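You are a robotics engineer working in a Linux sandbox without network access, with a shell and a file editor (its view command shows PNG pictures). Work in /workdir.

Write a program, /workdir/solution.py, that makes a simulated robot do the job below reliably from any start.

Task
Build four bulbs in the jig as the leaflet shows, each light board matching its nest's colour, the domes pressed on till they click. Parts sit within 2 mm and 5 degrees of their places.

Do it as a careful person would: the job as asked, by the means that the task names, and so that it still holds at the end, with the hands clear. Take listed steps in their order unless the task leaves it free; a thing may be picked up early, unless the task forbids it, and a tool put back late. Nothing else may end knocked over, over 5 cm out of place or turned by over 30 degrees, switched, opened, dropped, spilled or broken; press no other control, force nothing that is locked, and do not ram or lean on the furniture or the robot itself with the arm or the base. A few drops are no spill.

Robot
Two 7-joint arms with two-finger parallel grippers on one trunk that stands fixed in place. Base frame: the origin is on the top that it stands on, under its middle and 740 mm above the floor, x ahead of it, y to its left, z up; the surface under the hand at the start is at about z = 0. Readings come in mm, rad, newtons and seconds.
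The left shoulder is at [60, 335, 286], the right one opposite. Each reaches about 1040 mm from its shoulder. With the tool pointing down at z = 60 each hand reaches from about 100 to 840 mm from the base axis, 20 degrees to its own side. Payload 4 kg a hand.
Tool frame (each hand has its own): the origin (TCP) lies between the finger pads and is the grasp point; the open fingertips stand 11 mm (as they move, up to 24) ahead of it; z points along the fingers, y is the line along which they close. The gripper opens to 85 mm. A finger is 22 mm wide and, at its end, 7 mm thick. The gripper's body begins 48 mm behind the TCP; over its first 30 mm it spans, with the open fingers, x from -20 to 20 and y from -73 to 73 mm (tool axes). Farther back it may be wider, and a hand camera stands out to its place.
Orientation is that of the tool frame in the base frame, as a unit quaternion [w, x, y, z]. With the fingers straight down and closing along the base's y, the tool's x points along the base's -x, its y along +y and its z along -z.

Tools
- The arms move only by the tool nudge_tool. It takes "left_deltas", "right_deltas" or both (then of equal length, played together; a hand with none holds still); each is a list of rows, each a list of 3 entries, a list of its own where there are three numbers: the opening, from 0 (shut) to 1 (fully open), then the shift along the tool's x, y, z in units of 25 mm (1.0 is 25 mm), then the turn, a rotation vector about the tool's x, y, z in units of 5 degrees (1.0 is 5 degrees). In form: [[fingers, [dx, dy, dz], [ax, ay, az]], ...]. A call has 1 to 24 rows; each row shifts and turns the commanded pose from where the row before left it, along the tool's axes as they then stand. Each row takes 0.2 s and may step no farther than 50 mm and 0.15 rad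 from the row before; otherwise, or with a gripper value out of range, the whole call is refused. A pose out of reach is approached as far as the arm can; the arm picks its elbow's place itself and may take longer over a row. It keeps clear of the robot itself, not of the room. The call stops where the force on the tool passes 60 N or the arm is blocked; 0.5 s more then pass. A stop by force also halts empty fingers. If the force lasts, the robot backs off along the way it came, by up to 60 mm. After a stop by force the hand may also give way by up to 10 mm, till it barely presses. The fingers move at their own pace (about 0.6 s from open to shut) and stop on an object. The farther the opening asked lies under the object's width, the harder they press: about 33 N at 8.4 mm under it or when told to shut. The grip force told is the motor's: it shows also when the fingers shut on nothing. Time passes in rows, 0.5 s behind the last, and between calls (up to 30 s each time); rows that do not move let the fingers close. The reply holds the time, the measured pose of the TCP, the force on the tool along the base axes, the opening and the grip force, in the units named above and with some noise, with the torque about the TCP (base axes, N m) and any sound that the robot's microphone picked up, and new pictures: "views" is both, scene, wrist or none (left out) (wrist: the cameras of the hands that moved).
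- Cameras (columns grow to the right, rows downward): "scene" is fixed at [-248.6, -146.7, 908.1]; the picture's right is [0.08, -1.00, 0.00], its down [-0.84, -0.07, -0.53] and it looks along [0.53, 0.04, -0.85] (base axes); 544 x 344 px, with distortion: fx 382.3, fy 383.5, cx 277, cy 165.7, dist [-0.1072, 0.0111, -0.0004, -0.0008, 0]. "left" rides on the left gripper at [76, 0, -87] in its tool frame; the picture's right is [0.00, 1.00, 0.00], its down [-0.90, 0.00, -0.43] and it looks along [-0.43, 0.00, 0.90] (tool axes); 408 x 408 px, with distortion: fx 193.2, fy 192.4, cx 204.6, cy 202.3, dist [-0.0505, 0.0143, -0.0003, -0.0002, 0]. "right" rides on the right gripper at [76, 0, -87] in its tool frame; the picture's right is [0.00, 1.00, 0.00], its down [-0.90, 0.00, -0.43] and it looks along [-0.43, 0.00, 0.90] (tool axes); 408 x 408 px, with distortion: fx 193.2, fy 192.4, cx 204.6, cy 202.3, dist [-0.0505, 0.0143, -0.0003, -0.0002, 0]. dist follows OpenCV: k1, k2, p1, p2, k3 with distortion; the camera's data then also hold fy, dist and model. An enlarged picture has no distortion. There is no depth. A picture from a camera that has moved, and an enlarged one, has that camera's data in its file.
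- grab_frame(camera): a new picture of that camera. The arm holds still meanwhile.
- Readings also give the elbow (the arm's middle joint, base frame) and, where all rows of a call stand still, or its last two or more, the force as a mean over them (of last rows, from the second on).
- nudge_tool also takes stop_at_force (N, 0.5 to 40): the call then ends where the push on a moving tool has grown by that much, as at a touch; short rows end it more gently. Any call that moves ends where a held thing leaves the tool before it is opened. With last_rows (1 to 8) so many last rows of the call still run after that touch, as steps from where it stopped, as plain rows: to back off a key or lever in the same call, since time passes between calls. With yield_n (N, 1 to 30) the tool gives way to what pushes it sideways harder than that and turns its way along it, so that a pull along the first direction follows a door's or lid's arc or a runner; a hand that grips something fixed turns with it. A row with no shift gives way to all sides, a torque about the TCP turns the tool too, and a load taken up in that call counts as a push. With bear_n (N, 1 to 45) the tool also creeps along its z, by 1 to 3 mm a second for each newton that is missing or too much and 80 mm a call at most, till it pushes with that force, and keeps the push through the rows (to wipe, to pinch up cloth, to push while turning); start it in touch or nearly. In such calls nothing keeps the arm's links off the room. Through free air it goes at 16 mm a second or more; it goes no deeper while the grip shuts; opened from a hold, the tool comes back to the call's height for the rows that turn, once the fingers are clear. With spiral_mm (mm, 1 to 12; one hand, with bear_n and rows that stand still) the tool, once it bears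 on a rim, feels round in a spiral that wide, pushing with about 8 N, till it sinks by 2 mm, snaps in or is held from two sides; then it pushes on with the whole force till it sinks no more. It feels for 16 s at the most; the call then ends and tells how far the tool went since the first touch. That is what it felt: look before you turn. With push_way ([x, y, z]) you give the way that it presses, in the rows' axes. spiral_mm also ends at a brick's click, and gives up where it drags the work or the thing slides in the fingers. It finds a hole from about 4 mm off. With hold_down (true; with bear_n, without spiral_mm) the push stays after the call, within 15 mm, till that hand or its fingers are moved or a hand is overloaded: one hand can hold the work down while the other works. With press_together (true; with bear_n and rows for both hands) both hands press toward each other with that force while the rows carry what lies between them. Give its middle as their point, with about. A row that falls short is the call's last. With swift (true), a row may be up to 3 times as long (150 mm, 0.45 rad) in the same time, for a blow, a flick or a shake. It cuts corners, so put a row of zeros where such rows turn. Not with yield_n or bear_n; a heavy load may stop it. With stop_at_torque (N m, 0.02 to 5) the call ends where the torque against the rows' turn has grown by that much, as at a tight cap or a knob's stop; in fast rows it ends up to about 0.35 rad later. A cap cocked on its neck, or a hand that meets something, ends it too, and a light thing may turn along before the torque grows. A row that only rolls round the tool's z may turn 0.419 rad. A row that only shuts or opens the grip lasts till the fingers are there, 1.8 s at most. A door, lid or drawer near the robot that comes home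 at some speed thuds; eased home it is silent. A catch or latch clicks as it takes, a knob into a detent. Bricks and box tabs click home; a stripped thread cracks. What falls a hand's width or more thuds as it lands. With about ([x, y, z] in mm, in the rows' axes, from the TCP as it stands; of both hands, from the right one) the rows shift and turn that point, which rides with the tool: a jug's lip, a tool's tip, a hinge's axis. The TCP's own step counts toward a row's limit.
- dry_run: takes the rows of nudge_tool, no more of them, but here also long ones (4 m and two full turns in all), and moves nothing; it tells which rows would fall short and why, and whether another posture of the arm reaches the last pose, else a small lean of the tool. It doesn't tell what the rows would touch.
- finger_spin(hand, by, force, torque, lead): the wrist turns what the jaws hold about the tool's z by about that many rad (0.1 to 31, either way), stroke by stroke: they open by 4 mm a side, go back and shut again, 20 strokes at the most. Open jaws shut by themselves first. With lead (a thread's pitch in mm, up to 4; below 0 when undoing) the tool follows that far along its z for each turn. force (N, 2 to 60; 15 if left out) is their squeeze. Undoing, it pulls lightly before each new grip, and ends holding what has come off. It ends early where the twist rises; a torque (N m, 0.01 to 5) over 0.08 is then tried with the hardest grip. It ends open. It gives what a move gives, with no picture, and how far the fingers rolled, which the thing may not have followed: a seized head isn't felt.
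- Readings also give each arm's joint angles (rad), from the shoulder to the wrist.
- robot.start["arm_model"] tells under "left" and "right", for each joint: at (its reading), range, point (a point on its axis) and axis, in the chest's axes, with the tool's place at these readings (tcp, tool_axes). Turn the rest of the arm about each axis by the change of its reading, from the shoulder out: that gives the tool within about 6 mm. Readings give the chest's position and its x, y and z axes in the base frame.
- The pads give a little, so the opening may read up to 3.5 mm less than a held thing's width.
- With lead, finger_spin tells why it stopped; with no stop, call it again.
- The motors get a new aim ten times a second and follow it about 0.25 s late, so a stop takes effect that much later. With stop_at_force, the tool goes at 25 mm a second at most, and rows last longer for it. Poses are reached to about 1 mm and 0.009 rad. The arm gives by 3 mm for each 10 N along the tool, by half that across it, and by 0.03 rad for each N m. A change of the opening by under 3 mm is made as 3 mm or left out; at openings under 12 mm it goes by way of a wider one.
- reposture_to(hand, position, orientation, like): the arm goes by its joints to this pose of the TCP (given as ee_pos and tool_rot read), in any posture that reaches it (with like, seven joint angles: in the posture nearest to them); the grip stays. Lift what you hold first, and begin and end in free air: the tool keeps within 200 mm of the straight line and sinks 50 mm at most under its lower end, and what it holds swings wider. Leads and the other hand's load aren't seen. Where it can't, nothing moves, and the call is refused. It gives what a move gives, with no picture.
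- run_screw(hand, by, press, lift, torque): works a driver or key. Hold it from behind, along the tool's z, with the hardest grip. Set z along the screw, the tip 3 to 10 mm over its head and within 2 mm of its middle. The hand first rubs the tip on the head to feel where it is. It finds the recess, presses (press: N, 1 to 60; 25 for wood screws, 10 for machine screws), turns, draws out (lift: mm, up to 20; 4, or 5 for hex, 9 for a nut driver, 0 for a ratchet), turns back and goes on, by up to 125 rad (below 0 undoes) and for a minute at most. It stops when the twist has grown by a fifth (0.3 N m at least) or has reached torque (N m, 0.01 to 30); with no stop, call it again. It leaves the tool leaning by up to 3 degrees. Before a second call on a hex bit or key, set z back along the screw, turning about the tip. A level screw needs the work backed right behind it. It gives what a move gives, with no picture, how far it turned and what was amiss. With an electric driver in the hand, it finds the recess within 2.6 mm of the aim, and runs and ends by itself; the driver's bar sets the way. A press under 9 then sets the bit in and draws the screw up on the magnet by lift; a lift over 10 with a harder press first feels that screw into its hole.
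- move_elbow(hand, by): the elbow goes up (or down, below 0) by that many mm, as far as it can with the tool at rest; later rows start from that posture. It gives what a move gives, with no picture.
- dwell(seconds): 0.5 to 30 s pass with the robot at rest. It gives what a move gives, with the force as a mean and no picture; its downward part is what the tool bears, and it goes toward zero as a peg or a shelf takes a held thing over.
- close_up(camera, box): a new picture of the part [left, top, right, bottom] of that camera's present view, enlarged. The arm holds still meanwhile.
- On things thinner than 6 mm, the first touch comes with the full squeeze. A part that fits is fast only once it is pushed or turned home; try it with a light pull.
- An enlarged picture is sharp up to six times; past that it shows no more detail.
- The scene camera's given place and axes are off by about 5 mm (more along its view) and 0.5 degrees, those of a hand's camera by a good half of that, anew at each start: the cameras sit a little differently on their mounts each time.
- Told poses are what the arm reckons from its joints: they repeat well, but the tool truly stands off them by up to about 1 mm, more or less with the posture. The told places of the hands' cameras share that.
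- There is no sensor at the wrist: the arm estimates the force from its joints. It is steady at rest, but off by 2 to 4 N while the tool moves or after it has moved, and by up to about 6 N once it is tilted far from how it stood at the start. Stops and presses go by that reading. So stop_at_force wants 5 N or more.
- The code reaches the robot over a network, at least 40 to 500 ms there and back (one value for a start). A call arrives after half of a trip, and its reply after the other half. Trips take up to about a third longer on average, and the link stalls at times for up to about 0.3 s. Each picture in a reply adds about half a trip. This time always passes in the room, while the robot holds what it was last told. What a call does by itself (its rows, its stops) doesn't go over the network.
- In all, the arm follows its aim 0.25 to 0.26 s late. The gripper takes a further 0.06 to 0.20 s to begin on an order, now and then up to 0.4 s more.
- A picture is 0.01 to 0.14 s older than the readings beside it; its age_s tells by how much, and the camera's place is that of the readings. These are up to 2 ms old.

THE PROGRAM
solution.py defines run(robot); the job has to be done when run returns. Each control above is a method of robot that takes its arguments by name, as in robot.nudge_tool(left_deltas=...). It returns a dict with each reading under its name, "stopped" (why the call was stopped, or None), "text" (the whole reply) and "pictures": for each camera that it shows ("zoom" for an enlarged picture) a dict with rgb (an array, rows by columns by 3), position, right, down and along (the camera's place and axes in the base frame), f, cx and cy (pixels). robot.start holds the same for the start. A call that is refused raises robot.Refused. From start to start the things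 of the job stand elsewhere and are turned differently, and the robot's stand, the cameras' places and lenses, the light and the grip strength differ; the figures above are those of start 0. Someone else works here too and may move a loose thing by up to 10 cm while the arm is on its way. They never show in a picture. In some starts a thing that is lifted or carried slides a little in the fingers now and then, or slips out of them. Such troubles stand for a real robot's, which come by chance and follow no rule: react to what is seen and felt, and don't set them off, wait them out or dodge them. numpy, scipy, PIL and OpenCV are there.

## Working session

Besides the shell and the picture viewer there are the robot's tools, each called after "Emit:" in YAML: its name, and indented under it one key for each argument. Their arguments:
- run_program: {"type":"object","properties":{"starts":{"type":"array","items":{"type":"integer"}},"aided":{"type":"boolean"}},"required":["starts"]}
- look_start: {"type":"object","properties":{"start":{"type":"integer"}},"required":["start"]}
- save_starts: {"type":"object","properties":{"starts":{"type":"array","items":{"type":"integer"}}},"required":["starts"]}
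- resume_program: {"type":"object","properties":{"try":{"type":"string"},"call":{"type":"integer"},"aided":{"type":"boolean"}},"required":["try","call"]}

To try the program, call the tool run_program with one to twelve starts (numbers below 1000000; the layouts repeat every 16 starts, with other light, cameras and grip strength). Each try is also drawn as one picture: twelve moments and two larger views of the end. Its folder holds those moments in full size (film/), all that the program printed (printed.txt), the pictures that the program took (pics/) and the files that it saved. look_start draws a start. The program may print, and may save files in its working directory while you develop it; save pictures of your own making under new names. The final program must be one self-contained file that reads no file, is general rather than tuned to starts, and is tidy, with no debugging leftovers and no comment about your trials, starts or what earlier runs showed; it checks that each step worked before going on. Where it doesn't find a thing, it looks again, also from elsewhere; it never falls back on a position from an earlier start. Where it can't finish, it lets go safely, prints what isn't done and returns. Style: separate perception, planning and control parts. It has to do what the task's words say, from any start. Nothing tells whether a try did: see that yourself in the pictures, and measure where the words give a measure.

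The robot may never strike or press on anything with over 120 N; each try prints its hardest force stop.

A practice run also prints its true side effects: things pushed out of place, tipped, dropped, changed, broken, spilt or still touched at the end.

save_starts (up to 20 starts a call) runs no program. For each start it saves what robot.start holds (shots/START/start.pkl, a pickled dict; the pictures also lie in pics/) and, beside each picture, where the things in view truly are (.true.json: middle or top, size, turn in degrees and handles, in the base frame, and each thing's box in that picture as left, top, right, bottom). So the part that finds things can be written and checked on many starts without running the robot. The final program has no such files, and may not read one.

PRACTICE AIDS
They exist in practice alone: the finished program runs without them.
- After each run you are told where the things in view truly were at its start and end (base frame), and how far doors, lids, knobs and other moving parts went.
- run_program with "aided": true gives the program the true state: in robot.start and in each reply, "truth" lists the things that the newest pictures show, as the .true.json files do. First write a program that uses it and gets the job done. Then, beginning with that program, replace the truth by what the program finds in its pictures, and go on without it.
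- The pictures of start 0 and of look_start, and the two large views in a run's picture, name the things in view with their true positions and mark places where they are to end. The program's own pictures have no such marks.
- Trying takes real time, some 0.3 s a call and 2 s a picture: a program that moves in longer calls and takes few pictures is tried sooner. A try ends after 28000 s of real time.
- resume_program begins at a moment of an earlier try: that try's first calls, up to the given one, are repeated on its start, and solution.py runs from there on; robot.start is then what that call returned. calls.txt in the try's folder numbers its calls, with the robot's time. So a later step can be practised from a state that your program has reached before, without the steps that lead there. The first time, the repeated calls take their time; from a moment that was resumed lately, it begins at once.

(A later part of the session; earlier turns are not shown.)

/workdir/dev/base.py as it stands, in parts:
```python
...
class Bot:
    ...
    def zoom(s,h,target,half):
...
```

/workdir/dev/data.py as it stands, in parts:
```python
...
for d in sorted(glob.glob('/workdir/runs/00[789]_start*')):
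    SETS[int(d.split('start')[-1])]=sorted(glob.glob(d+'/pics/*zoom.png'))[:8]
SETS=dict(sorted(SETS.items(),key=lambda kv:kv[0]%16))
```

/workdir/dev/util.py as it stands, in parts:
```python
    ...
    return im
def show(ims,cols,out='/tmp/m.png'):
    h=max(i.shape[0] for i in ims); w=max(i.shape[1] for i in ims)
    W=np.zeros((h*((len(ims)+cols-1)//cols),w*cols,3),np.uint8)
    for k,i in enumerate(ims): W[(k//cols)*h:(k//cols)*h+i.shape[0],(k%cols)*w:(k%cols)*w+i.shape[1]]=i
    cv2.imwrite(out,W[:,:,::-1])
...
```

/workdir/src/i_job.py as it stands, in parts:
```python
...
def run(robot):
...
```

Emit:
run_program:
  starts: [32,33,35,36,37,38,40,41,43,45,46,47]

```text
start 32: the program ran to its end; ended at 856 s after 420 calls; force stops 0; side effects: none; picture: runs/015_start32/film.png
truly, at the start (base frame, mm): bulb housing middle [363.0, 27.0, 19.0], turned -38.0 degrees; lamp driver middle [145.0, -168.0, 20.0], turned -166.0 degrees; heat sink middle [207.0, -242.0, 7.0], turned 104.0 degrees; orange light board middle [543.0, -331.0, 7.0], turned 112.0 degrees; bulb housing middle [243.0, -34.0, 31.0], turned 42.0 degrees; lamp driver middle [84.0, -119.0, 20.0], turned 6.0 degrees; heat sink middle [275.0, -285.0, 7.0], turned -92.0 degrees; orange light board middle [592.0, -409.0, 7.0], turned -157.0 degrees; bulb housing middle [73.0, 154.0, 31.0], turned 31.0 degrees; lamp driver middle [209.0, -81.0, 20.0], turned 100.0 degrees; heat sink middle [387.0, -325.0, 7.0], turned -152.0 degrees; blue light board middle [304.0, -454.0, 7.0], turned -91.0 degrees; bulb housing middle [312.0, 179.0, 31.0], turned -57.0 degrees; lamp driver middle [333.0, 116.0, 20.0], turned 39.0 degrees; heat sink middle [552.0, -470.0, 7.0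], turned -141.0 degrees; blue light board middle [442.0, -400.0, 7.0], turned -29.0 degrees
truly, at the end (base frame, mm): bulb housing middle [493.0, -227.0, 41.0], turned 22.0 degrees; bulb housing middle [324.0, -58.0, 41.0], turned 27.0 degrees; bulb housing middle [380.0, -115.0, 41.0], turned -22.0 degrees; lamp driver middle [380.0, -114.0, 44.0], turned 59.0 degrees; bulb housing middle [437.0, -171.0, 41.0], turned -132.0 degrees; lamp driver middle [437.0, -171.0, 44.0], turned 11.0 degrees; bulb dome middle [324.0, -58.0, 88.0], turned 64.0 degrees; bulb dome middle [493.0, -227.0, 88.0], turned 179.0 degrees; bulb dome middle [437.0, -171.0, 88.0], turned -161.0 degrees; bulb dome middle [380.0, -115.0, 88.0], turned -61.0 degrees
423 SETBACK the driver isn't where it was [real 1311]
856 end [['housing', 'driver', 'sink', 'board', 'dome'], ['housing', 'driver', 'sink', 'board', 'dome'], ['housing', 'driver', 'sink', 'board', 'dome'], ['housing', 'driver', 'sink', 'board', 'dome']] [real 1887]

start 33: the program did not end by itself; ended at 387 s after 171 calls; force stops 0; side effects: none; picture: runs/015_start33/film.png
truly, at the start (base frame, mm): bulb housing middle [138.0, -246.0, 31.0], turned -35.0 degrees; lamp driver middle [93.0, -203.0, 20.0], turned 90.0 degrees; heat sink middle [323.0, 182.0, 7.0], turned -110.0 degrees; orange light board middle [584.0, -226.0, 7.0], turned -175.0 degrees; bulb housing middle [427.0, -69.0, 19.0], turned -80.0 degrees; lamp driver middle [272.0, -179.0, 20.0], turned 123.0 degrees; heat sink middle [111.0, -26.0, 7.0], turned -63.0 degrees; orange light board middle [795.0, -320.0, 7.0], turned 109.0 degrees; bulb housing middle [158.0, 178.0, 18.0], turned -164.0 degrees; lamp driver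 middle [188.0, -109.0, 20.0], turned 53.0 degrees; heat sink middle [348.0, -198.0, 7.0], turned -29.0 degrees; blue light board middle [247.0, -344.0, 7.0], turned 178.0 degrees; bulb housing middle [376.0, 67.0, 31.0], turned -22.0 degrees; lamp driver middle [279.0, -252.0, 20.0], turned -165.0 degrees; heat sink middle [365.0, -367.0, 7.0], turned 22.0 degrees; blue light board middle [545.0, -174.0, 7.0], turned -135.0 degrees
truly, at the end (base frame, mm): bulb housing middle [324.0, -58.0, 41.0], turned -110.0 degrees; lamp driver middle [93.0, -203.0, 20.0], turned 90.0 degrees; heat sink middle [323.0, 182.0, 7.0], turned -110.0 degrees; orange light board middle [584.0, -226.0, 7.0], turned -175.0 degrees; bulb housing middle [427.0, -69.0, 19.0], turned -80.0 degrees; lamp driver middle [272.0, -179.0, 20.0], turned 123.0 degrees; heat sink middle [111.0, -26.0, 7.0], turned -63.0 degrees; orange light board middle [795.0, -320.0, 7.0], turned 109.0 degrees; bulb housing middle [494.0, -227.0, 41.0], turned 105.0 degrees; lamp driver middle [188.0, -109.0, 20.0], turned 53.0 degrees; heat sink middle [348.0, -198.0, 7.0], turned -29.0 degrees; bulb housing middle [380.0, -115.0, 41.0], turned -23.0 degrees; lamp driver middle [279.0, -252.0, 20.0], turned -165.0 degrees; heat sink middle [365.0, -367.0, 7.0], turned 22.0 degrees; blue light board middle [545.0, -174.0, 7.0], turned -135.0 degrees; bulb dome middle [618.0, -326.0, 22.0], turned -40.0 degrees
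102 SETBACK the housing isn't where it was [real 150]
272 SETBACK the housing isn't where it was [real 410]
297 SETBACK the housing isn't where it was [real 440]
312 SETBACK the housing isn't where it was [real 457]
330 SETBACK the housing isn't where it was [real 485]
344 SETBACK the housing isn't where it was [real 503]
359 SETBACK the housing isn't where it was [real 524]
374 SETBACK the housing isn't where it was [real 543]

start 35: the program crashed; ended at 19 s after 14 calls; force stops 0; side effects: none; picture: runs/015_start35/film.png
truly, at the start (base frame, mm): bulb housing middle [314.0, 14.0, 31.0], turned 151.0 degrees; lamp driver middle [136.0, -94.0, 20.0], turned 119.0 degrees; heat sink middle [391.0, -331.0, 7.0], turned 141.0 degrees; orange light board middle [449.0, -109.0, 7.0], turned 155.0 degrees; bulb housing middle [105.0, 10.0, 31.0], turned -51.0 degrees; lamp driver middle [305.0, -203.0, 20.0], turned 164.0 degrees; heat sink middle [579.0, -268.0, 7.0], turned -26.0 degrees; orange light board middle [211.0, -276.0, 7.0], turned -73.0 degrees; bulb housing middle [225.0, -164.0, 31.0], turned 163.0 degrees; lamp driver middle [339.0, -247.0, 20.0], turned 170.0 degrees; heat sink middle [147.0, -231.0, 7.0], turned 165.0 degrees; blue light board middle [553.0, -351.0, 7.0], turned 148.0 degrees; bulb housing middle [32.0, 114.0, 31.0], turned -28.0 degrees; lamp driver middle [317.0, -140.0, 20.0], turned 78.0 degrees; heat sink middle [520.0, -300.0, 7.0], turned 57.0 degrees; blue light board middle [706.0, -452.0, 7.0], turned 53.0 degrees
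truly, at the end (base frame, mm): bulb housing middle [314.0, 14.0, 31.0], turned 151.0 degrees; lamp driver middle [136.0, -94.0, 20.0], turned 119.0 degrees; heat sink middle [391.0, -331.0, 7.0], turned 141.0 degrees; orange light board middle [449.0, -109.0, 7.0], turned 155.0 degrees; bulb housing middle [105.0, 10.0, 31.0], turned -51.0 degrees; lamp driver middle [305.0, -203.0, 20.0], turned 164.0 degrees; heat sink middle [579.0, -268.0, 7.0], turned -26.0 degrees; orange light board middle [211.0, -276.0, 7.0], turned -73.0 degrees; bulb housing middle [225.0, -164.0, 31.0], turned 163.0 degrees; lamp driver middle [339.0, -247.0, 20.0], turned 170.0 degrees; heat sink middle [147.0, -231.0, 7.0], turned 165.0 degrees; blue light board middle [553.0, -351.0, 7.0], turned 148.0 degrees; bulb housing middle [32.0, 114.0, 31.0], turned -28.0 degrees; lamp driver middle [317.0, -140.0, 20.0], turned 78.0 degrees; heat sink middle [520.0, -300.0, 7.0], turned 57.0 degrees; blue light board middle [706.0, -452.0, 7.0], turned 53.0 degrees
Traceback (most recent call last):
  File "solution.py", line 1767, in run
    job.prepare()
    ~~~~~~~~~~~^^
  File "solution.py", line 1597, in prepare
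    views = self.survey()
  File "solution.py", line 1572, in survey
    self.go(arm, min(self.planner.stations(arm, room, [tool], 0.0), key=lambda s: abs(s.joints[2])),
    ~~~~~~~^^^^^^^^^^^^^^^^^^^^^^^^^^^^^^^^^^^^^^^^^^^^^^^^^^^^^^^^^^^^^^^^^^^^^^^^^^^^^^^^^^^^^^^^^
  File "solution.py", line 1546, in go
    path = self.planner.path(arm, station.joints, floor)
  File "solution.py", line 1345, in path
    raise Setback(f"no clear path for the {arm.side} arm")
<run_path>.Setback: no clear path for the right arm

start 36: the program ran to its end; ended at 1061 s after 461 calls; force stops 0; side effects: none; picture: runs/015_start36/film.png
truly, at the start (base frame, mm): bulb housing middle [183.0, -193.0, 31.0], turned 147.0 degrees; lamp driver middle [78.0, -117.0, 20.0], turned -140.0 degrees; heat sink middle [270.0, -212.0, 7.0], turned 172.0 degrees; orange light board middle [610.0, -340.0, 7.0], turned 114.0 degrees; bulb housing middle [243.0, -19.0, 21.0], turned 30.0 degrees; lamp driver middle [120.0, 200.0, 20.0], turned -118.0 degrees; heat sink middle [213.0, -115.0, 7.0], turned -57.0 degrees; orange light board middle [548.0, -536.0, 7.0], turned 60.0 degrees; bulb housing middle [363.0, 197.0, 31.0], turned -76.0 degrees; lamp driver middle [159.0, -30.0, 20.0], turned 78.0 degrees; heat sink middle [316.0, -295.0, 7.0], turned 4.0 degrees; blue light board middle [685.0, -370.0, 7.0], turned 30.0 degrees; bulb housing middle [287.0, 274.0, 31.0], turned 158.0 degrees; lamp driver middle [338.0, -194.0, 20.0], turned -22.0 degrees; heat sink middle [525.0, -448.0, 7.0], turned 147.0 degrees; blue light board middle [730.0, -229.0, 7.0], turned -7.0 degrees
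truly, at the end (base frame, mm): bulb housing middle [324.0, -58.0, 41.0], turned 162.0 degrees; heat sink middle [436.0, -171.0, 73.0], turned -159.0 degrees; orange light board middle [380.0, -115.0, 84.0], turned 129.0 degrees; bulb housing middle [437.0, -171.0, 41.0], turned 152.0 degrees; heat sink middle [323.0, -59.0, 73.0], turned -117.0 degrees; bulb housing middle [493.0, -228.0, 41.0], turned -173.0 degrees; heat sink middle [493.0, -227.0, 73.0], turned 4.0 degrees; blue light board middle [493.0, -228.0, 84.0], turned 45.0 degrees; bulb housing middle [380.0, -115.0, 41.0], turned 87.0 degrees; lamp driver middle [380.0, -115.0, 44.0], turned -32.0 degrees; bulb dome middle [380.0, -115.0, 88.0], turned -91.0 degrees; bulb dome middle [493.0, -228.0, 88.0], turned -84.0 degrees; bulb dome middle [437.0, -171.0, 88.0], turned -87.0 degrees; bulb dome middle [324.0, -58.0, 88.0], turned -47.0 degrees
165 SETBACK no clear path for the right arm [real 224]
357 SETBACK reposture_to was refused: it found no way there; nothing moved [real 504]
1061 end [['housing', 'driver', 'sink', 'board', 'dome'], ['housing', 'driver', 'sink', 'board', 'dome'], ['housing', 'driver', 'sink', 'board', 'dome'], ['housing', 'driver', 'sink', 'board', 'dome']] [real 2121]

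start 37: the program ran to its end; ended at 681 s after 316 calls; force stops 0; side effects: none; picture: runs/015_start37/film.png
truly, at the start (base frame, mm): bulb housing middle [147.0, 89.0, 37.0], turned -43.0 degrees; lamp driver middle [208.0, -125.0, 20.0], turned -53.0 degrees; heat sink middle [316.0, -236.0, 7.0], turned -174.0 degrees; orange light board middle [535.0, -314.0, 7.0], turned -42.0 degrees; bulb housing middle [387.0, -37.0, 31.0], turned -83.0 degrees; lamp driver middle [388.0, -221.0, 20.0], turned -75.0 degrees; heat sink middle [157.0, -64.0, 7.0], turned -6.0 degrees; orange light board middle [581.0, -234.0, 7.0], turned -139.0 degrees; bulb housing middle [278.0, 154.0, 31.0], turned -55.0 degrees; lamp driver middle [116.0, 175.0, 20.0], turned 30.0 degrees; heat sink middle [208.0, -224.0, 7.0], turned -11.0 degrees; blue light board middle [726.0, -217.0, 7.0], turned 148.0 degrees; bulb housing middle [317.0, 51.0, 31.0], turned 135.0 degrees; lamp driver middle [54.0, 54.0, 20.0], turned -146.0 degrees; heat sink middle [493.0, -430.0, 7.0], turned 109.0 degrees; blue light board middle [217.0, -343.0, 7.0], turned 109.0 degrees
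truly, at the end (base frame, mm): bulb housing middle [324.0, -58.0, 41.0], turned -57.0 degrees; lamp driver middle [381.0, -115.0, 44.0], turned -52.0 degrees; heat sink middle [381.0, -115.0, 73.0], turned -175.0 degrees; orange light board middle [381.0, -115.0, 84.0], turned -27.0 degrees; bulb housing middle [494.0, -228.0, 41.0], turned -127.0 degrees; lamp driver middle [437.0, -171.0, 44.0], turned -71.0 degrees; orange light board middle [325.0, -58.0, 84.0], turned -123.0 degrees; bulb housing middle [437.0, -171.0, 41.0], turned -100.0 degrees; heat sink middle [208.0, -224.0, 7.0], turned -11.0 degrees; blue light board middle [726.0, -217.0, 7.0], turned 148.0 degrees; bulb housing middle [381.0, -115.0, 41.0], turned 134.0 degrees; lamp driver middle [54.0, 54.0, 20.0], turned -146.0 degrees; bulb dome middle [458.0, -108.0, 22.0], turned 96.0 degrees; bulb dome middle [437.0, -171.0, 88.0], turned 95.0 degrees; bulb dome middle [324.0, -58.0, 88.0], turned 57.0 degrees; bulb dome middle [381.0, -115.0, 88.0], turned -26.0 degrees
318 NO CARRY driver [real 395]
680 end [['housing', 'driver', 'sink', 'board', 'dome'], ['housing', 'driver', 'sink', 'board', 'dome'], ['housing', 'driver', 'sink', 'board', 'dome'], ['housing']] [real 1632]

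start 38: the program crashed; ended at 26 s after 18 calls; force stops 0; side effects: none; picture: runs/015_start38/film.png
truly, at the start (base frame, mm): bulb housing middle [228.0, -158.0, 31.0], turned 143.0 degrees; lamp driver middle [152.0, -15.0, 20.0], turned 37.0 degrees; heat sink middle [482.0, -139.0, 7.0], turned -79.0 degrees; orange light board middle [758.0, -326.0, 7.0], turned 148.0 degrees; bulb housing middle [322.0, 20.0, 18.0], turned 150.0 degrees; lamp driver middle [248.0, -49.0, 20.0], turned -102.0 degrees; heat sink middle [290.0, -228.0, 7.0], turned 50.0 degrees; orange light board middle [536.0, -187.0, 7.0], turned 46.0 degrees; bulb housing middle [80.0, 151.0, 31.0], turned 144.0 degrees; heat sink middle [276.0, -416.0, 7.0], turned -26.0 degrees; blue light board middle [702.0, -248.0, 7.0], turned -138.0 degrees; bulb housing middle [385.0, -221.0, 31.0], turned 19.0 degrees; lamp driver middle [439.0, -267.0, 20.0], turned 34.0 degrees; heat sink middle [448.0, -365.0, 7.0], turned -115.0 degrees; blue light board middle [619.0, -476.0, 7.0], turned -172.0 degrees; bulb dome middle [538.0, -293.0, 22.0], turned 73.0 degrees
truly, at the end (base frame, mm): bulb housing middle [228.0, -158.0, 31.0], turned 143.0 degrees; lamp driver middle [152.0, -15.0, 20.0], turned 37.0 degrees; heat sink middle [482.0, -139.0, 7.0], turned -79.0 degrees; orange light board middle [758.0, -326.0, 7.0], turned 148.0 degrees; bulb housing middle [322.0, 20.0, 18.0], turned 150.0 degrees; lamp driver middle [248.0, -49.0, 20.0], turned -102.0 degrees; heat sink middle [290.0, -228.0, 7.0], turned 50.0 degrees; orange light board middle [536.0, -187.0, 7.0], turned 46.0 degrees; bulb housing middle [80.0, 151.0, 31.0], turned 144.0 degrees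; lamp driver middle [391.0, 206.0, 20.0], turned 71.0 degrees; heat sink middle [276.0, -416.0, 7.0], turned -26.0 degrees; blue light board middle [702.0, -248.0, 7.0], turned -138.0 degrees; bulb housing middle [385.0, -221.0, 31.0], turned 19.0 degrees; lamp driver middle [439.0, -267.0, 20.0], turned 34.0 degrees; heat sink middle [448.0, -365.0, 7.0], turned -115.0 degrees; blue light board middle [619.0, -476.0, 7.0], turned -172.0 degrees
Traceback (most recent call last):
  File "solution.py", line 1767, in run
    job.prepare()
    ~~~~~~~~~~~^^
  File "solution.py", line 1598, in prepare
    close_views, poses = self.calibrate(right)
                         ~~~~~~~~~~~~~~^^^^^^^
  File "solution.py", line 1587, in calibrate
    self.go(arm, nearest(arm, stations))
    ~~~~~~~^^^^^^^^^^^^^^^^^^^^^^^^^^^^^
  File "solution.py", line 1544, in go
    self.park(next(other for other in self.arms if other is not arm), floor)
    ~~~~~~~~~^^^^^^^^^^^^^^^^^^^^^^^^^^^^^^^^^^^^^^^^^^^^^^^^^^^^^^^^^^^^^^^
  File "solution.py", line 1539, in park
    for joints in self.planner.path(arm, np.append(arm.rest[:6], arm.joints[6]), floor):
                  ~~~~~~~~~~~~~~~~~^^^^^^^^^^^^^^^^^^^^^^^^^^^^^^^^^^^^^^^^^^^^^^^^^^^^
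  File "solution.py", line 1345, in path
    raise Setback(f"no clear path for the {arm.side} arm")
<run_path>.Setback: no clear path for the left arm

start 40: the program ran to its end; ended at 836 s after 416 calls; force stops 0; side effects: none; picture: runs/015_start40/film.png
truly, at the start (base frame, mm): bulb housing middle [269.0, -175.0, 31.0], turned 136.0 degrees; lamp driver middle [58.0, 87.0, 20.0], turned -105.0 degrees; heat sink middle [328.0, 26.0, 7.0], turned -125.0 degrees; orange light board middle [493.0, -157.0, 7.0], turned -136.0 degrees; bulb housing middle [142.0, 190.0, 31.0], turned 130.0 degrees; lamp driver middle [281.0, -6.0, 20.0], turned -47.0 degrees; heat sink middle [134.0, -80.0, 7.0], turned 176.0 degrees; orange light board middle [221.0, -334.0, 7.0], turned -62.0 degrees; bulb housing middle [347.0, 220.0, 31.0], turned 2.0 degrees; lamp driver middle [485.0, -86.0, 20.0], turned -101.0 degrees; heat sink middle [497.0, -363.0, 7.0], turned 125.0 degrees; blue light board middle [663.0, -254.0, 7.0], turned 103.0 degrees; bulb housing middle [272.0, 88.0, 37.0], turned 66.0 degrees; lamp driver middle [152.0, -293.0, 20.0], turned 159.0 degrees; heat sink middle [499.0, -474.0, 7.0], turned -17.0 degrees; blue light board middle [665.0, -520.0, 7.0], turned -85.0 degrees
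truly, at the end (base frame, mm): bulb housing middle [437.0, -172.0, 41.0], turned 136.0 degrees; heat sink middle [324.0, -58.0, 73.0], turned -140.0 degrees; orange light board middle [323.0, -57.0, 84.0], turned -92.0 degrees; bulb housing middle [380.0, -114.0, 41.0], turned 55.0 degrees; lamp driver middle [324.0, -58.0, 44.0], turned -64.0 degrees; bulb housing middle [493.0, -228.0, 41.0], turned -74.0 degrees; lamp driver middle [493.0, -227.0, 44.0], turned -112.0 degrees; blue light board middle [493.0, -229.0, 84.0], turned 103.0 degrees; bulb housing middle [324.0, -58.0, 41.0], turned 51.0 degrees; bulb dome middle [324.0, -58.0, 88.0], turned -151.0 degrees; bulb dome middle [493.0, -228.0, 88.0], turned -65.0 degrees; bulb dome middle [437.0, -172.0, 88.0], turned -179.0 degrees; bulb dome middle [380.0, -114.0, 88.0], turned -27.0 degrees
783 SETBACK the dome isn't in the right hand: the fingers are at 47.3 mm [real 1737]
836 end [['housing', 'driver', 'sink', 'board', 'dome'], ['housing', 'driver', 'sink', 'board', 'dome'], ['housing', 'driver', 'sink', 'board', 'dome'], ['housing', 'driver', 'sink', 'board', 'dome']] [real 1807]

start 41: the program ran to its end; ended at 820 s after 387 calls; force stops 0; side effects: none; picture: runs/015_start41/film.png
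truly, at the start (base frame, mm): bulb housing middle [81.0, 146.0, 31.0], turned 123.0 degrees; lamp driver middle [130.0, -215.0, 20.0], turned -17.0 degrees; heat sink middle [255.0, -403.0, 7.0], turned -112.0 degrees; orange light board middle [590.0, -289.0, 7.0], turned 44.0 degrees; bulb housing middle [220.0, -118.0, 31.0], turned -129.0 degrees; lamp driver middle [27.0, -134.0, 20.0], turned 176.0 degrees; heat sink middle [514.0, -164.0, 7.0], turned -48.0 degrees; orange light board middle [478.0, -580.0, 7.0], turned -149.0 degrees; bulb housing middle [345.0, 229.0, 31.0], turned 15.0 degrees; lamp driver middle [371.0, -197.0, 20.0], turned 143.0 degrees; heat sink middle [504.0, -497.0, 7.0], turned 169.0 degrees; blue light board middle [580.0, -422.0, 7.0], turned -91.0 degrees; bulb housing middle [393.0, -46.0, 18.0], turned -137.0 degrees; lamp driver middle [78.0, -56.0, 20.0], turned 21.0 degrees; heat sink middle [269.0, -283.0, 7.0], turned -132.0 degrees; blue light board middle [759.0, -324.0, 7.0], turned 177.0 degrees
truly, at the end (base frame, mm): bulb housing middle [380.0, -115.0, 41.0], turned 18.0 degrees; lamp driver middle [493.0, -227.0, 44.0], turned -102.0 degrees; orange light board middle [429.0, -14.0, 7.0], turned 3.0 degrees; bulb housing middle [324.0, -58.0, 41.0], turned -144.0 degrees; heat sink middle [323.0, -58.0, 73.0], turned -50.0 degrees; bulb housing middle [437.0, -171.0, 41.0], turned 15.0 degrees; lamp driver middle [437.0, -171.0, 44.0], turned 157.0 degrees; heat sink middle [494.0, -228.0, 73.0], turned -176.0 degrees; blue light board middle [580.0, -422.0, 7.0], turned -91.0 degrees; bulb housing middle [494.0, -227.0, 41.0], turned 106.0 degrees; heat sink middle [438.0, -171.0, 73.0], turned -116.0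 degrees; blue light board middle [759.0, -324.0, 7.0], turned 177.0 degrees; bulb dome middle [705.0, -243.0, 22.0], turned -49.0 degrees; bulb dome middle [628.0, -467.0, 22.0], turned -142.0 degrees; bulb dome middle [380.0, -115.0, 88.0], turned -173.0 degrees; bulb dome middle [374.0, -292.0, 22.0], turned -123.0 degrees
585 SETBACK the board isn't in the right hand: the fingers are at 5.2 mm [real 1465]
600 SETBACK the fingers met something on the way to the board [real 1482]
620 SETBACK the fingers met something on the way to the board [real 1504]
637 SETBACK the fingers met something on the way to the board [real 1524]
654 SETBACK the fingers met something on the way to the board [real 1542]
670 SETBACK the fingers met something on the way to the board [real 1561]
688 SETBACK the fingers met something on the way to the board [real 1580]
705 SETBACK the fingers met something on the way to the board [real 1600]
722 SETBACK the fingers met something on the way to the board [real 1620]
740 SETBACK the fingers met something on the way to the board [real 1640]
758 SETBACK the fingers met something on the way to the board [real 1660]
770 SETBACK the dome isn't where it was [real 1675]
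820 end [['housing', 'driver', 'sink'], ['housing', 'driver', 'sink', 'board', 'dome'], ['housing', 'driver', 'sink'], ['housing', 'driver', 'sink']] [real 1742]

start 43: the program ran to its end; ended at 976 s after 434 calls; force stops 0; side effects: none; picture: runs/015_start43/film.png
truly, at the start (base frame, mm): bulb housing middle [-20.0, 145.0, 18.0], turned -66.0 degrees; heat sink middle [275.0, -241.0, 7.0], turned -117.0 degrees; orange light board middle [515.0, -220.0, 7.0], turned -159.0 degrees; bulb housing middle [175.0, -343.0, 31.0], turned 65.0 degrees; lamp driver middle [124.0, -74.0, 20.0], turned -42.0 degrees; heat sink middle [350.0, -335.0, 7.0], turned 37.0 degrees; orange light board middle [657.0, -475.0, 7.0], turned -105.0 degrees; bulb housing middle [251.0, 25.0, 31.0], turned -148.0 degrees; lamp driver middle [347.0, -72.0, 20.0], turned 41.0 degrees; heat sink middle [321.0, -515.0, 7.0], turned 32.0 degrees; blue light board middle [398.0, -601.0, 7.0], turned -139.0 degrees; bulb housing middle [285.0, 199.0, 31.0], turned 143.0 degrees; lamp driver middle [205.0, -193.0, 20.0], turned -124.0 degrees; heat sink middle [569.0, -425.0, 7.0], turned -48.0 degrees; blue light board middle [435.0, -394.0, 7.0], turned 64.0 degrees; bulb dome middle [745.0, -174.0, 22.0], turned 173.0 degrees
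truly, at the end (base frame, mm): bulb housing middle [423.0, -227.0, 41.0], turned 135.0 degrees; heat sink middle [367.0, -171.0, 73.0], turned -117.0 degrees; orange light board middle [310.0, -115.0, 84.0], turned -114.0 degrees; bulb housing middle [310.0, -115.0, 41.0], turned -10.0 degrees; lamp driver middle [253.0, -58.0, 44.0], turned -77.0 degrees; heat sink middle [253.0, -58.0, 73.0], turned 83.0 degrees; orange light board middle [254.0, -58.0, 84.0], turned -15.0 degrees; bulb housing middle [253.0, -58.0, 41.0], turned -163.0 degrees; lamp driver middle [423.0, -228.0, 44.0], turned 1.0 degrees; bulb housing middle [366.0, -171.0, 41.0], turned 68.0 degrees; lamp driver middle [367.0, -171.0, 44.0], turned -124.0 degrees; heat sink middle [310.0, -114.0, 73.0], turned -48.0 degrees; blue light board middle [424.0, -228.0, 84.0], turned 109.0 degrees; bulb dome middle [253.0, -58.0, 88.0], turned -95.0 degrees; bulb dome middle [367.0, -171.0, 88.0], turned -31.0 degrees; bulb dome middle [423.0, -227.0, 88.0], turned 55.0 degrees
144 SETBACK no clear path for the right arm [real 187]
164 SETBACK no clear path for the left arm [real 212]
248 SETBACK no clear path for the right arm [real 331]
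501 SETBACK the sink isn't in the right hand: the fingers are at 31.9 mm [real 1405]
976 end [['housing', 'driver', 'sink', 'board', 'dome'], ['housing', 'driver', 'sink', 'board', 'dome'], ['housing', 'driver', 'sink', 'board', 'dome'], ['housing', 'driver', 'sink', 'board', 'dome']] [real 2049]

start 45: the program ran to its end; ended at 809 s after 386 calls; force stops 0; side effects: none; picture: runs/015_start45/film.png
truly, at the start (base frame, mm): bulb housing middle [215.0, -305.0, 31.0], turned 127.0 degrees; lamp driver middle [105.0, 109.0, 20.0], turned 23.0 degrees; heat sink middle [386.0, -45.0, 7.0], turned 66.0 degrees; orange light board middle [750.0, -295.0, 7.0], turned 55.0 degrees; bulb housing middle [264.0, 6.0, 37.0], turned -12.0 degrees; lamp driver middle [392.0, 175.0, 20.0], turned -96.0 degrees; heat sink middle [534.0, -183.0, 7.0], turned -61.0 degrees; orange light board middle [670.0, -292.0, 7.0], turned -49.0 degrees; bulb housing middle [269.0, 104.0, 37.0], turned 134.0 degrees; lamp driver middle [303.0, -184.0, 20.0], turned -141.0 degrees; heat sink middle [569.0, -323.0, 7.0], turned -7.0 degrees; blue light board middle [369.0, -219.0, 7.0], turned 66.0 degrees; bulb housing middle [147.0, -169.0, 31.0], turned -51.0 degrees; lamp driver middle [218.0, -133.0, 20.0], turned -109.0 degrees; heat sink middle [327.0, -306.0, 7.0], turned -51.0 degrees; blue light board middle [687.0, -373.0, 7.0], turned 92.0 degrees
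truly, at the end (base frame, mm): bulb housing middle [493.0, -228.0, 41.0], turned 157.0 degrees; heat sink middle [381.0, -115.0, 73.0], turned 67.0 degrees; orange light board middle [380.0, -115.0, 84.0], turned 160.0 degrees; bulb housing middle [380.0, -115.0, 41.0], turned -59.0 degrees; heat sink middle [436.0, -172.0, 73.0], turned -48.0 degrees; orange light board middle [324.0, -59.0, 84.0], turned -50.0 degrees; bulb housing middle [437.0, -171.0, 41.0], turned 119.0 degrees; lamp driver middle [493.0, -228.0, 44.0], turned -150.0 degrees; heat sink middle [494.0, -228.0, 73.0], turned -7.0 degrees; blue light board middle [436.0, -171.0, 84.0], turned 80.0 degrees; bulb housing middle [324.0, -58.0, 41.0], turned -36.0 degrees; heat sink middle [324.0, -58.0, 73.0], turned -20.0 degrees; blue light board middle [494.0, -228.0, 84.0], turned 137.0 degrees; bulb dome middle [493.0, -228.0, 88.0], turned -176.0 degrees; bulb dome middle [324.0, -58.0, 88.0], turned 119.0 degrees; bulb dome middle [437.0, -171.0, 88.0], turned 65.0 degrees
809 end [['housing', 'driver', 'sink', 'board', 'dome'], ['housing', 'driver', 'sink', 'board', 'dome'], ['housing', 'driver', 'sink', 'board', 'dome'], ['housing', 'driver', 'sink', 'board', 'dome']] [real 1781]

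start 46: the program crashed; ended at 19 s after 14 calls; force stops 0; side effects: none; picture: runs/015_start46/film.png
truly, at the start (base frame, mm): bulb housing middle [397.0, -85.0, 19.0], turned -28.0 degrees; lamp driver middle [288.0, -195.0, 20.0], turned -152.0 degrees; heat sink middle [329.0, -479.0, 7.0], turned 69.0 degrees; orange light board middle [354.0, -334.0, 7.0], turned 113.0 degrees; bulb housing middle [217.0, -75.0, 31.0], turned -60.0 degrees; lamp driver middle [298.0, -43.0, 20.0], turned 6.0 degrees; heat sink middle [545.0, -366.0, 7.0], turned -88.0 degrees; orange light board middle [638.0, -320.0, 7.0], turned 57.0 degrees; bulb housing middle [288.0, 209.0, 31.0], turned 132.0 degrees; lamp driver middle [239.0, -164.0, 20.0], turned 149.0 degrees; heat sink middle [480.0, -181.0, 7.0], turned -149.0 degrees; blue light board middle [487.0, -451.0, 7.0], turned 144.0 degrees; bulb housing middle [59.0, -156.0, 31.0], turned 118.0 degrees; lamp driver middle [106.0, 173.0, 20.0], turned -34.0 degrees; heat sink middle [279.0, -267.0, 7.0], turned 45.0 degrees; blue light board middle [548.0, -264.0, 7.0], turned 148.0 degrees
truly, at the end (base frame, mm): bulb housing middle [397.0, -85.0, 19.0], turned -28.0 degrees; lamp driver middle [288.0, -195.0, 20.0], turned -152.0 degrees; heat sink middle [329.0, -479.0, 7.0], turned 69.0 degrees; orange light board middle [354.0, -334.0, 7.0], turned 113.0 degrees; bulb housing middle [217.0, -75.0, 31.0], turned -60.0 degrees; lamp driver middle [298.0, -43.0, 20.0], turned 6.0 degrees; heat sink middle [545.0, -366.0, 7.0], turned -88.0 degrees; orange light board middle [638.0, -320.0, 7.0], turned 57.0 degrees; bulb housing middle [288.0, 209.0, 31.0], turned 132.0 degrees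; lamp driver middle [239.0, -164.0, 20.0], turned 149.0 degrees; heat sink middle [480.0, -181.0, 7.0], turned -149.0 degrees; blue light board middle [487.0, -451.0, 7.0], turned 144.0 degrees; bulb housing middle [59.0, -156.0, 31.0], turned 118.0 degrees; lamp driver middle [106.0, 173.0, 20.0], turned -34.0 degrees; heat sink middle [279.0, -267.0, 7.0], turned 45.0 degrees; blue light board middle [548.0, -264.0, 7.0], turned 148.0 degrees
Traceback (most recent call last):
  File "solution.py", line 1767, in run
    job.prepare()
    ~~~~~~~~~~~^^
  File "solution.py", line 1597, in prepare
    views = self.survey()
  File "solution.py", line 1572, in survey
    self.go(arm, min(self.planner.stations(arm, room, [tool], 0.0), key=lambda s: abs(s.joints[2])),
    ~~~~~~~^^^^^^^^^^^^^^^^^^^^^^^^^^^^^^^^^^^^^^^^^^^^^^^^^^^^^^^^^^^^^^^^^^^^^^^^^^^^^^^^^^^^^^^^^
  File "solution.py", line 1546, in go
    path = self.planner.path(arm, station.joints, floor)
  File "solution.py", line 1345, in path
    raise Setback(f"no clear path for the {arm.side} arm")
<run_path>.Setback: no clear path for the right arm

start 47: the program crashed; ended at 557 s after 231 calls; force stops 0; side effects: none; picture: runs/015_start47/film.png
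truly, at the start (base frame, mm): bulb housing middle [369.0, -38.0, 31.0], turned -103.0 degrees; lamp driver middle [162.0, -239.0, 20.0], turned -62.0 degrees; heat sink middle [212.0, -197.0, 7.0], turned 166.0 degrees; orange light board middle [688.0, -429.0, 7.0], turned -177.0 degrees; bulb housing middle [479.0, -122.0, 31.0], turned -78.0 degrees; lamp driver middle [98.0, -16.0, 20.0], turned -90.0 degrees; heat sink middle [275.0, -356.0, 7.0], turned 84.0 degrees; orange light board middle [672.0, -326.0, 7.0], turned 172.0 degrees; bulb housing middle [283.0, 219.0, 31.0], turned -23.0 degrees; lamp driver middle [124.0, -111.0, 20.0], turned 100.0 degrees; heat sink middle [547.0, -172.0, 7.0], turned 156.0 degrees; blue light board middle [299.0, -247.0, 7.0], turned 15.0 degrees; bulb housing middle [225.0, -84.0, 31.0], turned -44.0 degrees; lamp driver middle [360.0, -220.0, 20.0], turned -11.0 degrees; heat sink middle [541.0, -557.0, 7.0], turned 65.0 degrees; blue light board middle [851.0, -239.0, 7.0], turned -61.0 degrees
truly, at the end (base frame, mm): bulb housing middle [381.0, -114.0, 41.0], turned -119.0 degrees; lamp driver middle [437.0, -171.0, 44.0], turned -154.0 degrees; heat sink middle [212.0, -197.0, 7.0], turned 166.0 degrees; orange light board middle [688.0, -429.0, 7.0], turned -177.0 degrees; bulb housing middle [494.0, -228.0, 41.0], turned -93.0 degrees; lamp driver middle [199.0, -100.0, 20.0], turned -105.0 degrees; heat sink middle [275.0, -356.0, 7.0], turned 84.0 degrees; orange light board middle [672.0, -326.0, 7.0], turned 172.0 degrees; bulb housing middle [437.0, -171.0, 41.0], turned -38.0 degrees; heat sink middle [547.0, -172.0, 7.0], turned 156.0 degrees; blue light board middle [299.0, -247.0, 7.0], turned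 15.0 degrees; bulb housing middle [324.0, -58.0, 41.0], turned -44.0 degrees; lamp driver middle [381.0, -114.0, 44.0], turned 8.0 degrees; heat sink middle [541.0, -557.0, 7.0], turned 65.0 degrees; blue light board middle [851.0, -239.0, 7.0], turned -61.0 degrees; bulb dome middle [421.0, -366.0, 22.0], turned 44.0 degrees
360 SETBACK no clear path for the right arm [real 468]
396 SETBACK no clear path for the right arm [real 1272]
416 SETBACK no clear path for the left arm [real 1298]
430 SETBACK no clear path for the left arm [real 1318]
443 SETBACK no clear path for the left arm [real 1340]
475 SETBACK the driver isn't where it was [real 1381]
487 SETBACK no clear path for the left arm [real 1396]
491 SETBACK no clear path for the left arm [real 1401]
496 SETBACK no clear path for the left arm [real 1408]
502 SETBACK no clear path for the left arm [real 1415]
507 SETBACK no clear path for the left arm [real 1421]
512 SETBACK no clear path for the left arm [real 1428]
517 SETBACK no clear path for the left arm [real 1435]
522 SETBACK no clear path for the left arm [real 1442]
528 SETBACK no clear path for the left arm [real 1450]
533 SETBACK no clear path for the left arm [real 1457]
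538 SETBACK no clear path for the left arm [real 1465]
543 SETBACK no clear path for the left arm [real 1471]
548 SETBACK no clear path for the left arm [real 1479]
553 SETBACK no clear path for the left arm [real 1486]
Traceback (most recent call last):
  File "solution.py", line 1771, in run
    job.park(arm)
    ~~~~~~~~^^^^^
  File "solution.py", line 1539, in park
    for joints in self.planner.path(arm, np.append(arm.rest[:6], arm.joints[6]), floor):
                  ~~~~~~~~~~~~~~~~~^^^^^^^^^^^^^^^^^^^^^^^^^^^^^^^^^^^^^^^^^^^^^^^^^^^^
  File "solution.py", line 1345, in path
    raise Setback(f"no clear path for the {arm.side} arm")
<run_path>.Setback: no clear path for the left arm
```

```bash
cd /workdir; tail -3 runs/015_start33/printed.txt | cut -c1-200; dmesg 2>/dev/null | tail -3; free -m; grep -v "^   " runs/015_start33/log.txt | cut -c1-200 | sed -n '6,22p;48,70p'; echo; grep -n "SETBACK" -B9 -A8 runs/015_start41/log.txt | cut -c1-200 | head -30
```

```text
344 SETBACK the housing isn't where it was [real 503]
359 SETBACK the housing isn't where it was [real 524]
374 SETBACK the housing isn't where it was [real 543]
               total        used        free      shared  buff/cache   available
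Mem:            3984         338        3659          13         206        3646
Swap:              0           0           0
18   pic 6
22   pic 7
22   pic 8
31   pic 9
37   pic 10
47   pic 11
47 calib right [-0.7  0.4 -5.3] [ 0.4 -0.2  0. ] 0.28969479277065513 [323.1 -58.1  10. ] [ 493.3 -227.3   10. ]
47 stock ['orange', 'orange', 'blue', 'blue'] 
69   pic 12
75   pic 13
81   pic 14
81 calib left [-0.9 -1.7 12.7] [ 0.1 -0.   0. ] 0.20196759208199896 [323.9 -58.6  10. ] [ 493.7 -228.2   10. ]
81 housing [427.2 -68.9  19.7] right 2 cost 6.0 lean 19
102   pic 15
102 SETBACK the housing isn't where it was
108   pic 16
108 look round [427.2 -68.9   0. ] ['driver [ 272.6 -179.5   19.5] 0 0.65', 'board [ 544.8 -174.1    6.7] 0 0.57', 'housing [374.6  67.   31. ] 0 0.54', 'sink [ 347.2 -198.1    7. ] 0 0.37', 'housing 
233   pic 24
233   seen [ 0.3 -3.5 -0.7] score 0.30
241   grasped width 50.4 force 26 lag [ 0.9 -0.9  0.2]
252   pic 25
252   held [-5.5  1.1  4. ] tilt 0.0 sup 0.24; [-4.8  0.9  1.4] tilt -1.4 sup 0.29;
252   seat [0.4 1.1 0. ] sup 0.72 n 206
257   down off [ 0.  -0.1 -0.9] touched False end [-0.3  1.9  2.2] F [0.5 3.3 2.8]
259   pic 26
259   placed [-0.   1.9  0. ] tilt [0. 0.] sup 0.39; [ 0.2 -0.7  0.6] tilt [-0.3  2.8] sup 0.71;
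259 housing [439.8 -59.7  19.7] right None cost 4.1 lean 11
272   pic 27
272 SETBACK the housing isn't where it was
279   pic 28
279 look round [439.8 -59.7   0. ] ['board [ 544.5 -174.1    6.7] 0 0.42', 'sink [ 347.2 -198.1    7. ] 0 0.37', 'housing [428.6 -67.1  19.7] 73 0.30']
279 housing [428.6 -67.1  19.7] left 2 cost 6.6 lean 19
297   pic 29
297 SETBACK the housing isn't where it was
305   pic 30
305 look round [428.6 -67.1   0. ] ['driver [ 272.6 -179.5   19.5] 0 0.65', 'board [ 545.  -174.6    6.7] 0 0.53', 'housing [426.1 -65.4  19.7] 73 0.38', 'sink [ 347.2 -198.1    7. ] 0 0.37']
305 housing [426.1 -65.4  19.7] left 2 cost 6.8 lean 19
312   pic 31
312 SETBACK the housing isn't where it was
319   pic 32

164-564   held [ 0.2 -0.4  0. ] tilt 0.0 sup 0.67; [-0.8 -0.4  2.5] tilt 0.8 sup 0.72;
165-564   seat [-0.6  0.4  0. ] sup 0.39 n 176
166-566   down off [ 0.1 -0.3 -0.3] touched False end [ 0.2 -0.4 -0.4] F [ 0.5 -0.7  0.5]
167-568   pic 53
168-568   placed [ 0.3 -0.1  0. ] tilt [0. 0.] sup 0.54; [ 0.3 -0.   0.1] tilt [ 0.6 -1.7] sup 0.57;
169-568 board [ 591.8 -288.8    6.7] right 0 cost 0.3 lean 0
170-573   pic 54
171-573   seen [-1.2 -0.   0. ] score 0.75
172-580   grasped width 14.0 force 25 lag [-0.1  0.5 -1. ]
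173:585 SETBACK the board isn't in the right hand: the fingers are at 5.2 mm
174-588   pic 55
175-588 look round [351.4 -65.1   0. ] ['board [432.5  -9.9   6.7] 0 0.50']
176-588 board [432.5  -9.9   6.7] right 0 cost 0.4 lean 0
177-593   pic 56
178-593   seen [-2.1 -1.9  0. ] score 0.40
179:600 SETBACK the fingers met something on the way to the board
180-605   pic 57
181-605 look round [430.4 -11.9   0. ] ['board [430.6 -12.2   6.7] 0 0.53']
182-605 board [430.6 -12.2   6.7] right 0 cost 0.3 lean 0
183-612   pic 58
184-612   seen [-3.3  0.2  0. ] score 0.39
185:620 SETBACK the fingers met something on the way to the board
186-626   pic 59
187-626 look round [427.3 -12.    0. ] ['board [428.1 -12.3   6.7] 0 0.53']
188-626 board [428.1 -12.3   6.7] right 0 cost 0.1 lean 0
189-630   pic 60
190-630   seen [-0.9 -0.1  0. ] score 0.39
191:637 SETBACK the fingers met something on the way to the board
192-643   pic 61
193-643 look round [427.2 -12.4   0. ] ['board [427.9 -12.3   6.7] 0 0.52']
```

```bash
cd /workdir && cat > dev/pm.py <<'E'
import sys,cv2,numpy as np,glob
# usage: pm.py cols size run:pic ...
cols,size=int(sys.argv[1]),int(sys.argv[2]); ims=[]; run=None
for a in sys.argv[3:]:
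    if ':' in a: run,a=a.split(':')
    d=glob.glob(f'/workdir/runs/{run.split("_")[0]}_start{run.split("_")[1]}')[0]
    f=sorted(glob.glob(d+'/pics/*zoom.png'))[int(a)-1]
    im=cv2.resize(cv2.imread(f),(size,size),interpolation=cv2.INTER_AREA); im=(255*(im/255.)**0.75).astype(np.uint8)
    cv2.putText(im,f'{run}:{a}',(3,14),0,0.45,(0,255,255),1); ims.append(im)
W=np.zeros((size*((len(ims)+cols-1)//cols),size*cols,3),np.uint8)
for k,i in enumerate(ims): W[k//cols*size:(k//cols+1)*size,k%cols*size:(k%cols+1)*size]=i
cv2.imwrite('/tmp/m.png',W)
E
python3 dev/pm.py 4 300 015_33:15 24 25 27 015_41:55 56 57 58; grep -B6 -A8 SETBACK runs/015_start40/log.txt | cut -c1-200;  grep -B3 -A4 "SETBACK the" runs/015_start43/log.txt runs/015_start32/log.txt -h| cut -c1-200; grep -n "" runs/015_start41/calls.txt | sed -n '283,290p' | cut -c1-220
```

```text
758   pic 71
758   placed [-0.7  0.   0. ] tilt [0. 0.] sup 0.68; [-0.8 -2.1 -0.2] tilt [0.2 7.8] sup 0.77;
769   press snap 16.7 [2.3 1.2 0.6]
770 dome [ 419.8 -302.9   22.2] right 0 cost 0.3 lean 0
774   pic 72
774   seen [-0.4  0.3  0. ] score 0.78
783 SETBACK the dome isn't in the right hand: the fingers are at 47.3 mm
790   pic 73
790 look round [ 419.4 -302.5    0. ] ['dome [ 349.4 -285.1   22.2] 0 0.66']
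790 dome [ 349.4 -285.1   22.2] right 0 cost 0.2 lean 0
794   pic 74
794   seen [-0.3  0.2  0. ] score 0.80
803   grasped width 52.8 force 21 lag [-0.  -0.2  0.1]
812   pic 75
812   held [-0.1  0.5 -0. ] tilt 0.0 sup 0.60; [-0.5  0.5  0.4] tilt -1.3 sup 0.57;
486 sink [ 354.  -334.4    7. ] right 3 cost 0.1 lean 0
492   pic 39
492   seen [-2.4 -1.   0. ] score 0.79
501 SETBACK the sink isn't in the right hand: the fingers are at 31.9 mm
508   pic 40
508 look round [ 351.6 -335.4    0. ] ['dome [ 480.4 -331.6   22.2] 0 0.73', 'board [ 435.9 -394.     6.7] 0 0.67', 'dome [ 270.2 -417.4   22.2] 0 0.64', 'sink [ 352.3 -432.3    7. ] 0 0.55', 'sink [ 
508 sink [ 322.8 -514.3    7. ] right 3 cost 0.3 lean 0
517   pic 41
--
409   placed [0.6 0.7 0. ] tilt [0. 0.] sup 0.52; [ 0.   1.3 -0.3] tilt [ 0.8 -0.8] sup 0.54;
409 driver [  77.4 -113.1   10. ] left None cost 4.2 lean 6
423   pic 37
423 SETBACK the driver isn't where it was
429   pic 38
429 look round [  77.4 -113.1    0. ] ['driver [  85.1 -117.9   19.5] 0 0.66', 'sink [ 206.  -242.6    7. ] 0 0.48']
429 driver [  85.1 -117.9   19.5] right 3 cost 2.7 lean 12
446   pic 39
283:283 642.7 s close_up
284:284 645.2 s nudge_tool
285:285 646.6 s reposture_to
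286:286 646.7 s close_up
287:287 652.6 s nudge_tool
288:288 653.7 s nudge_tool
289:289 656.0 s nudge_tool
290:290 657.9 s nudge_tool
```

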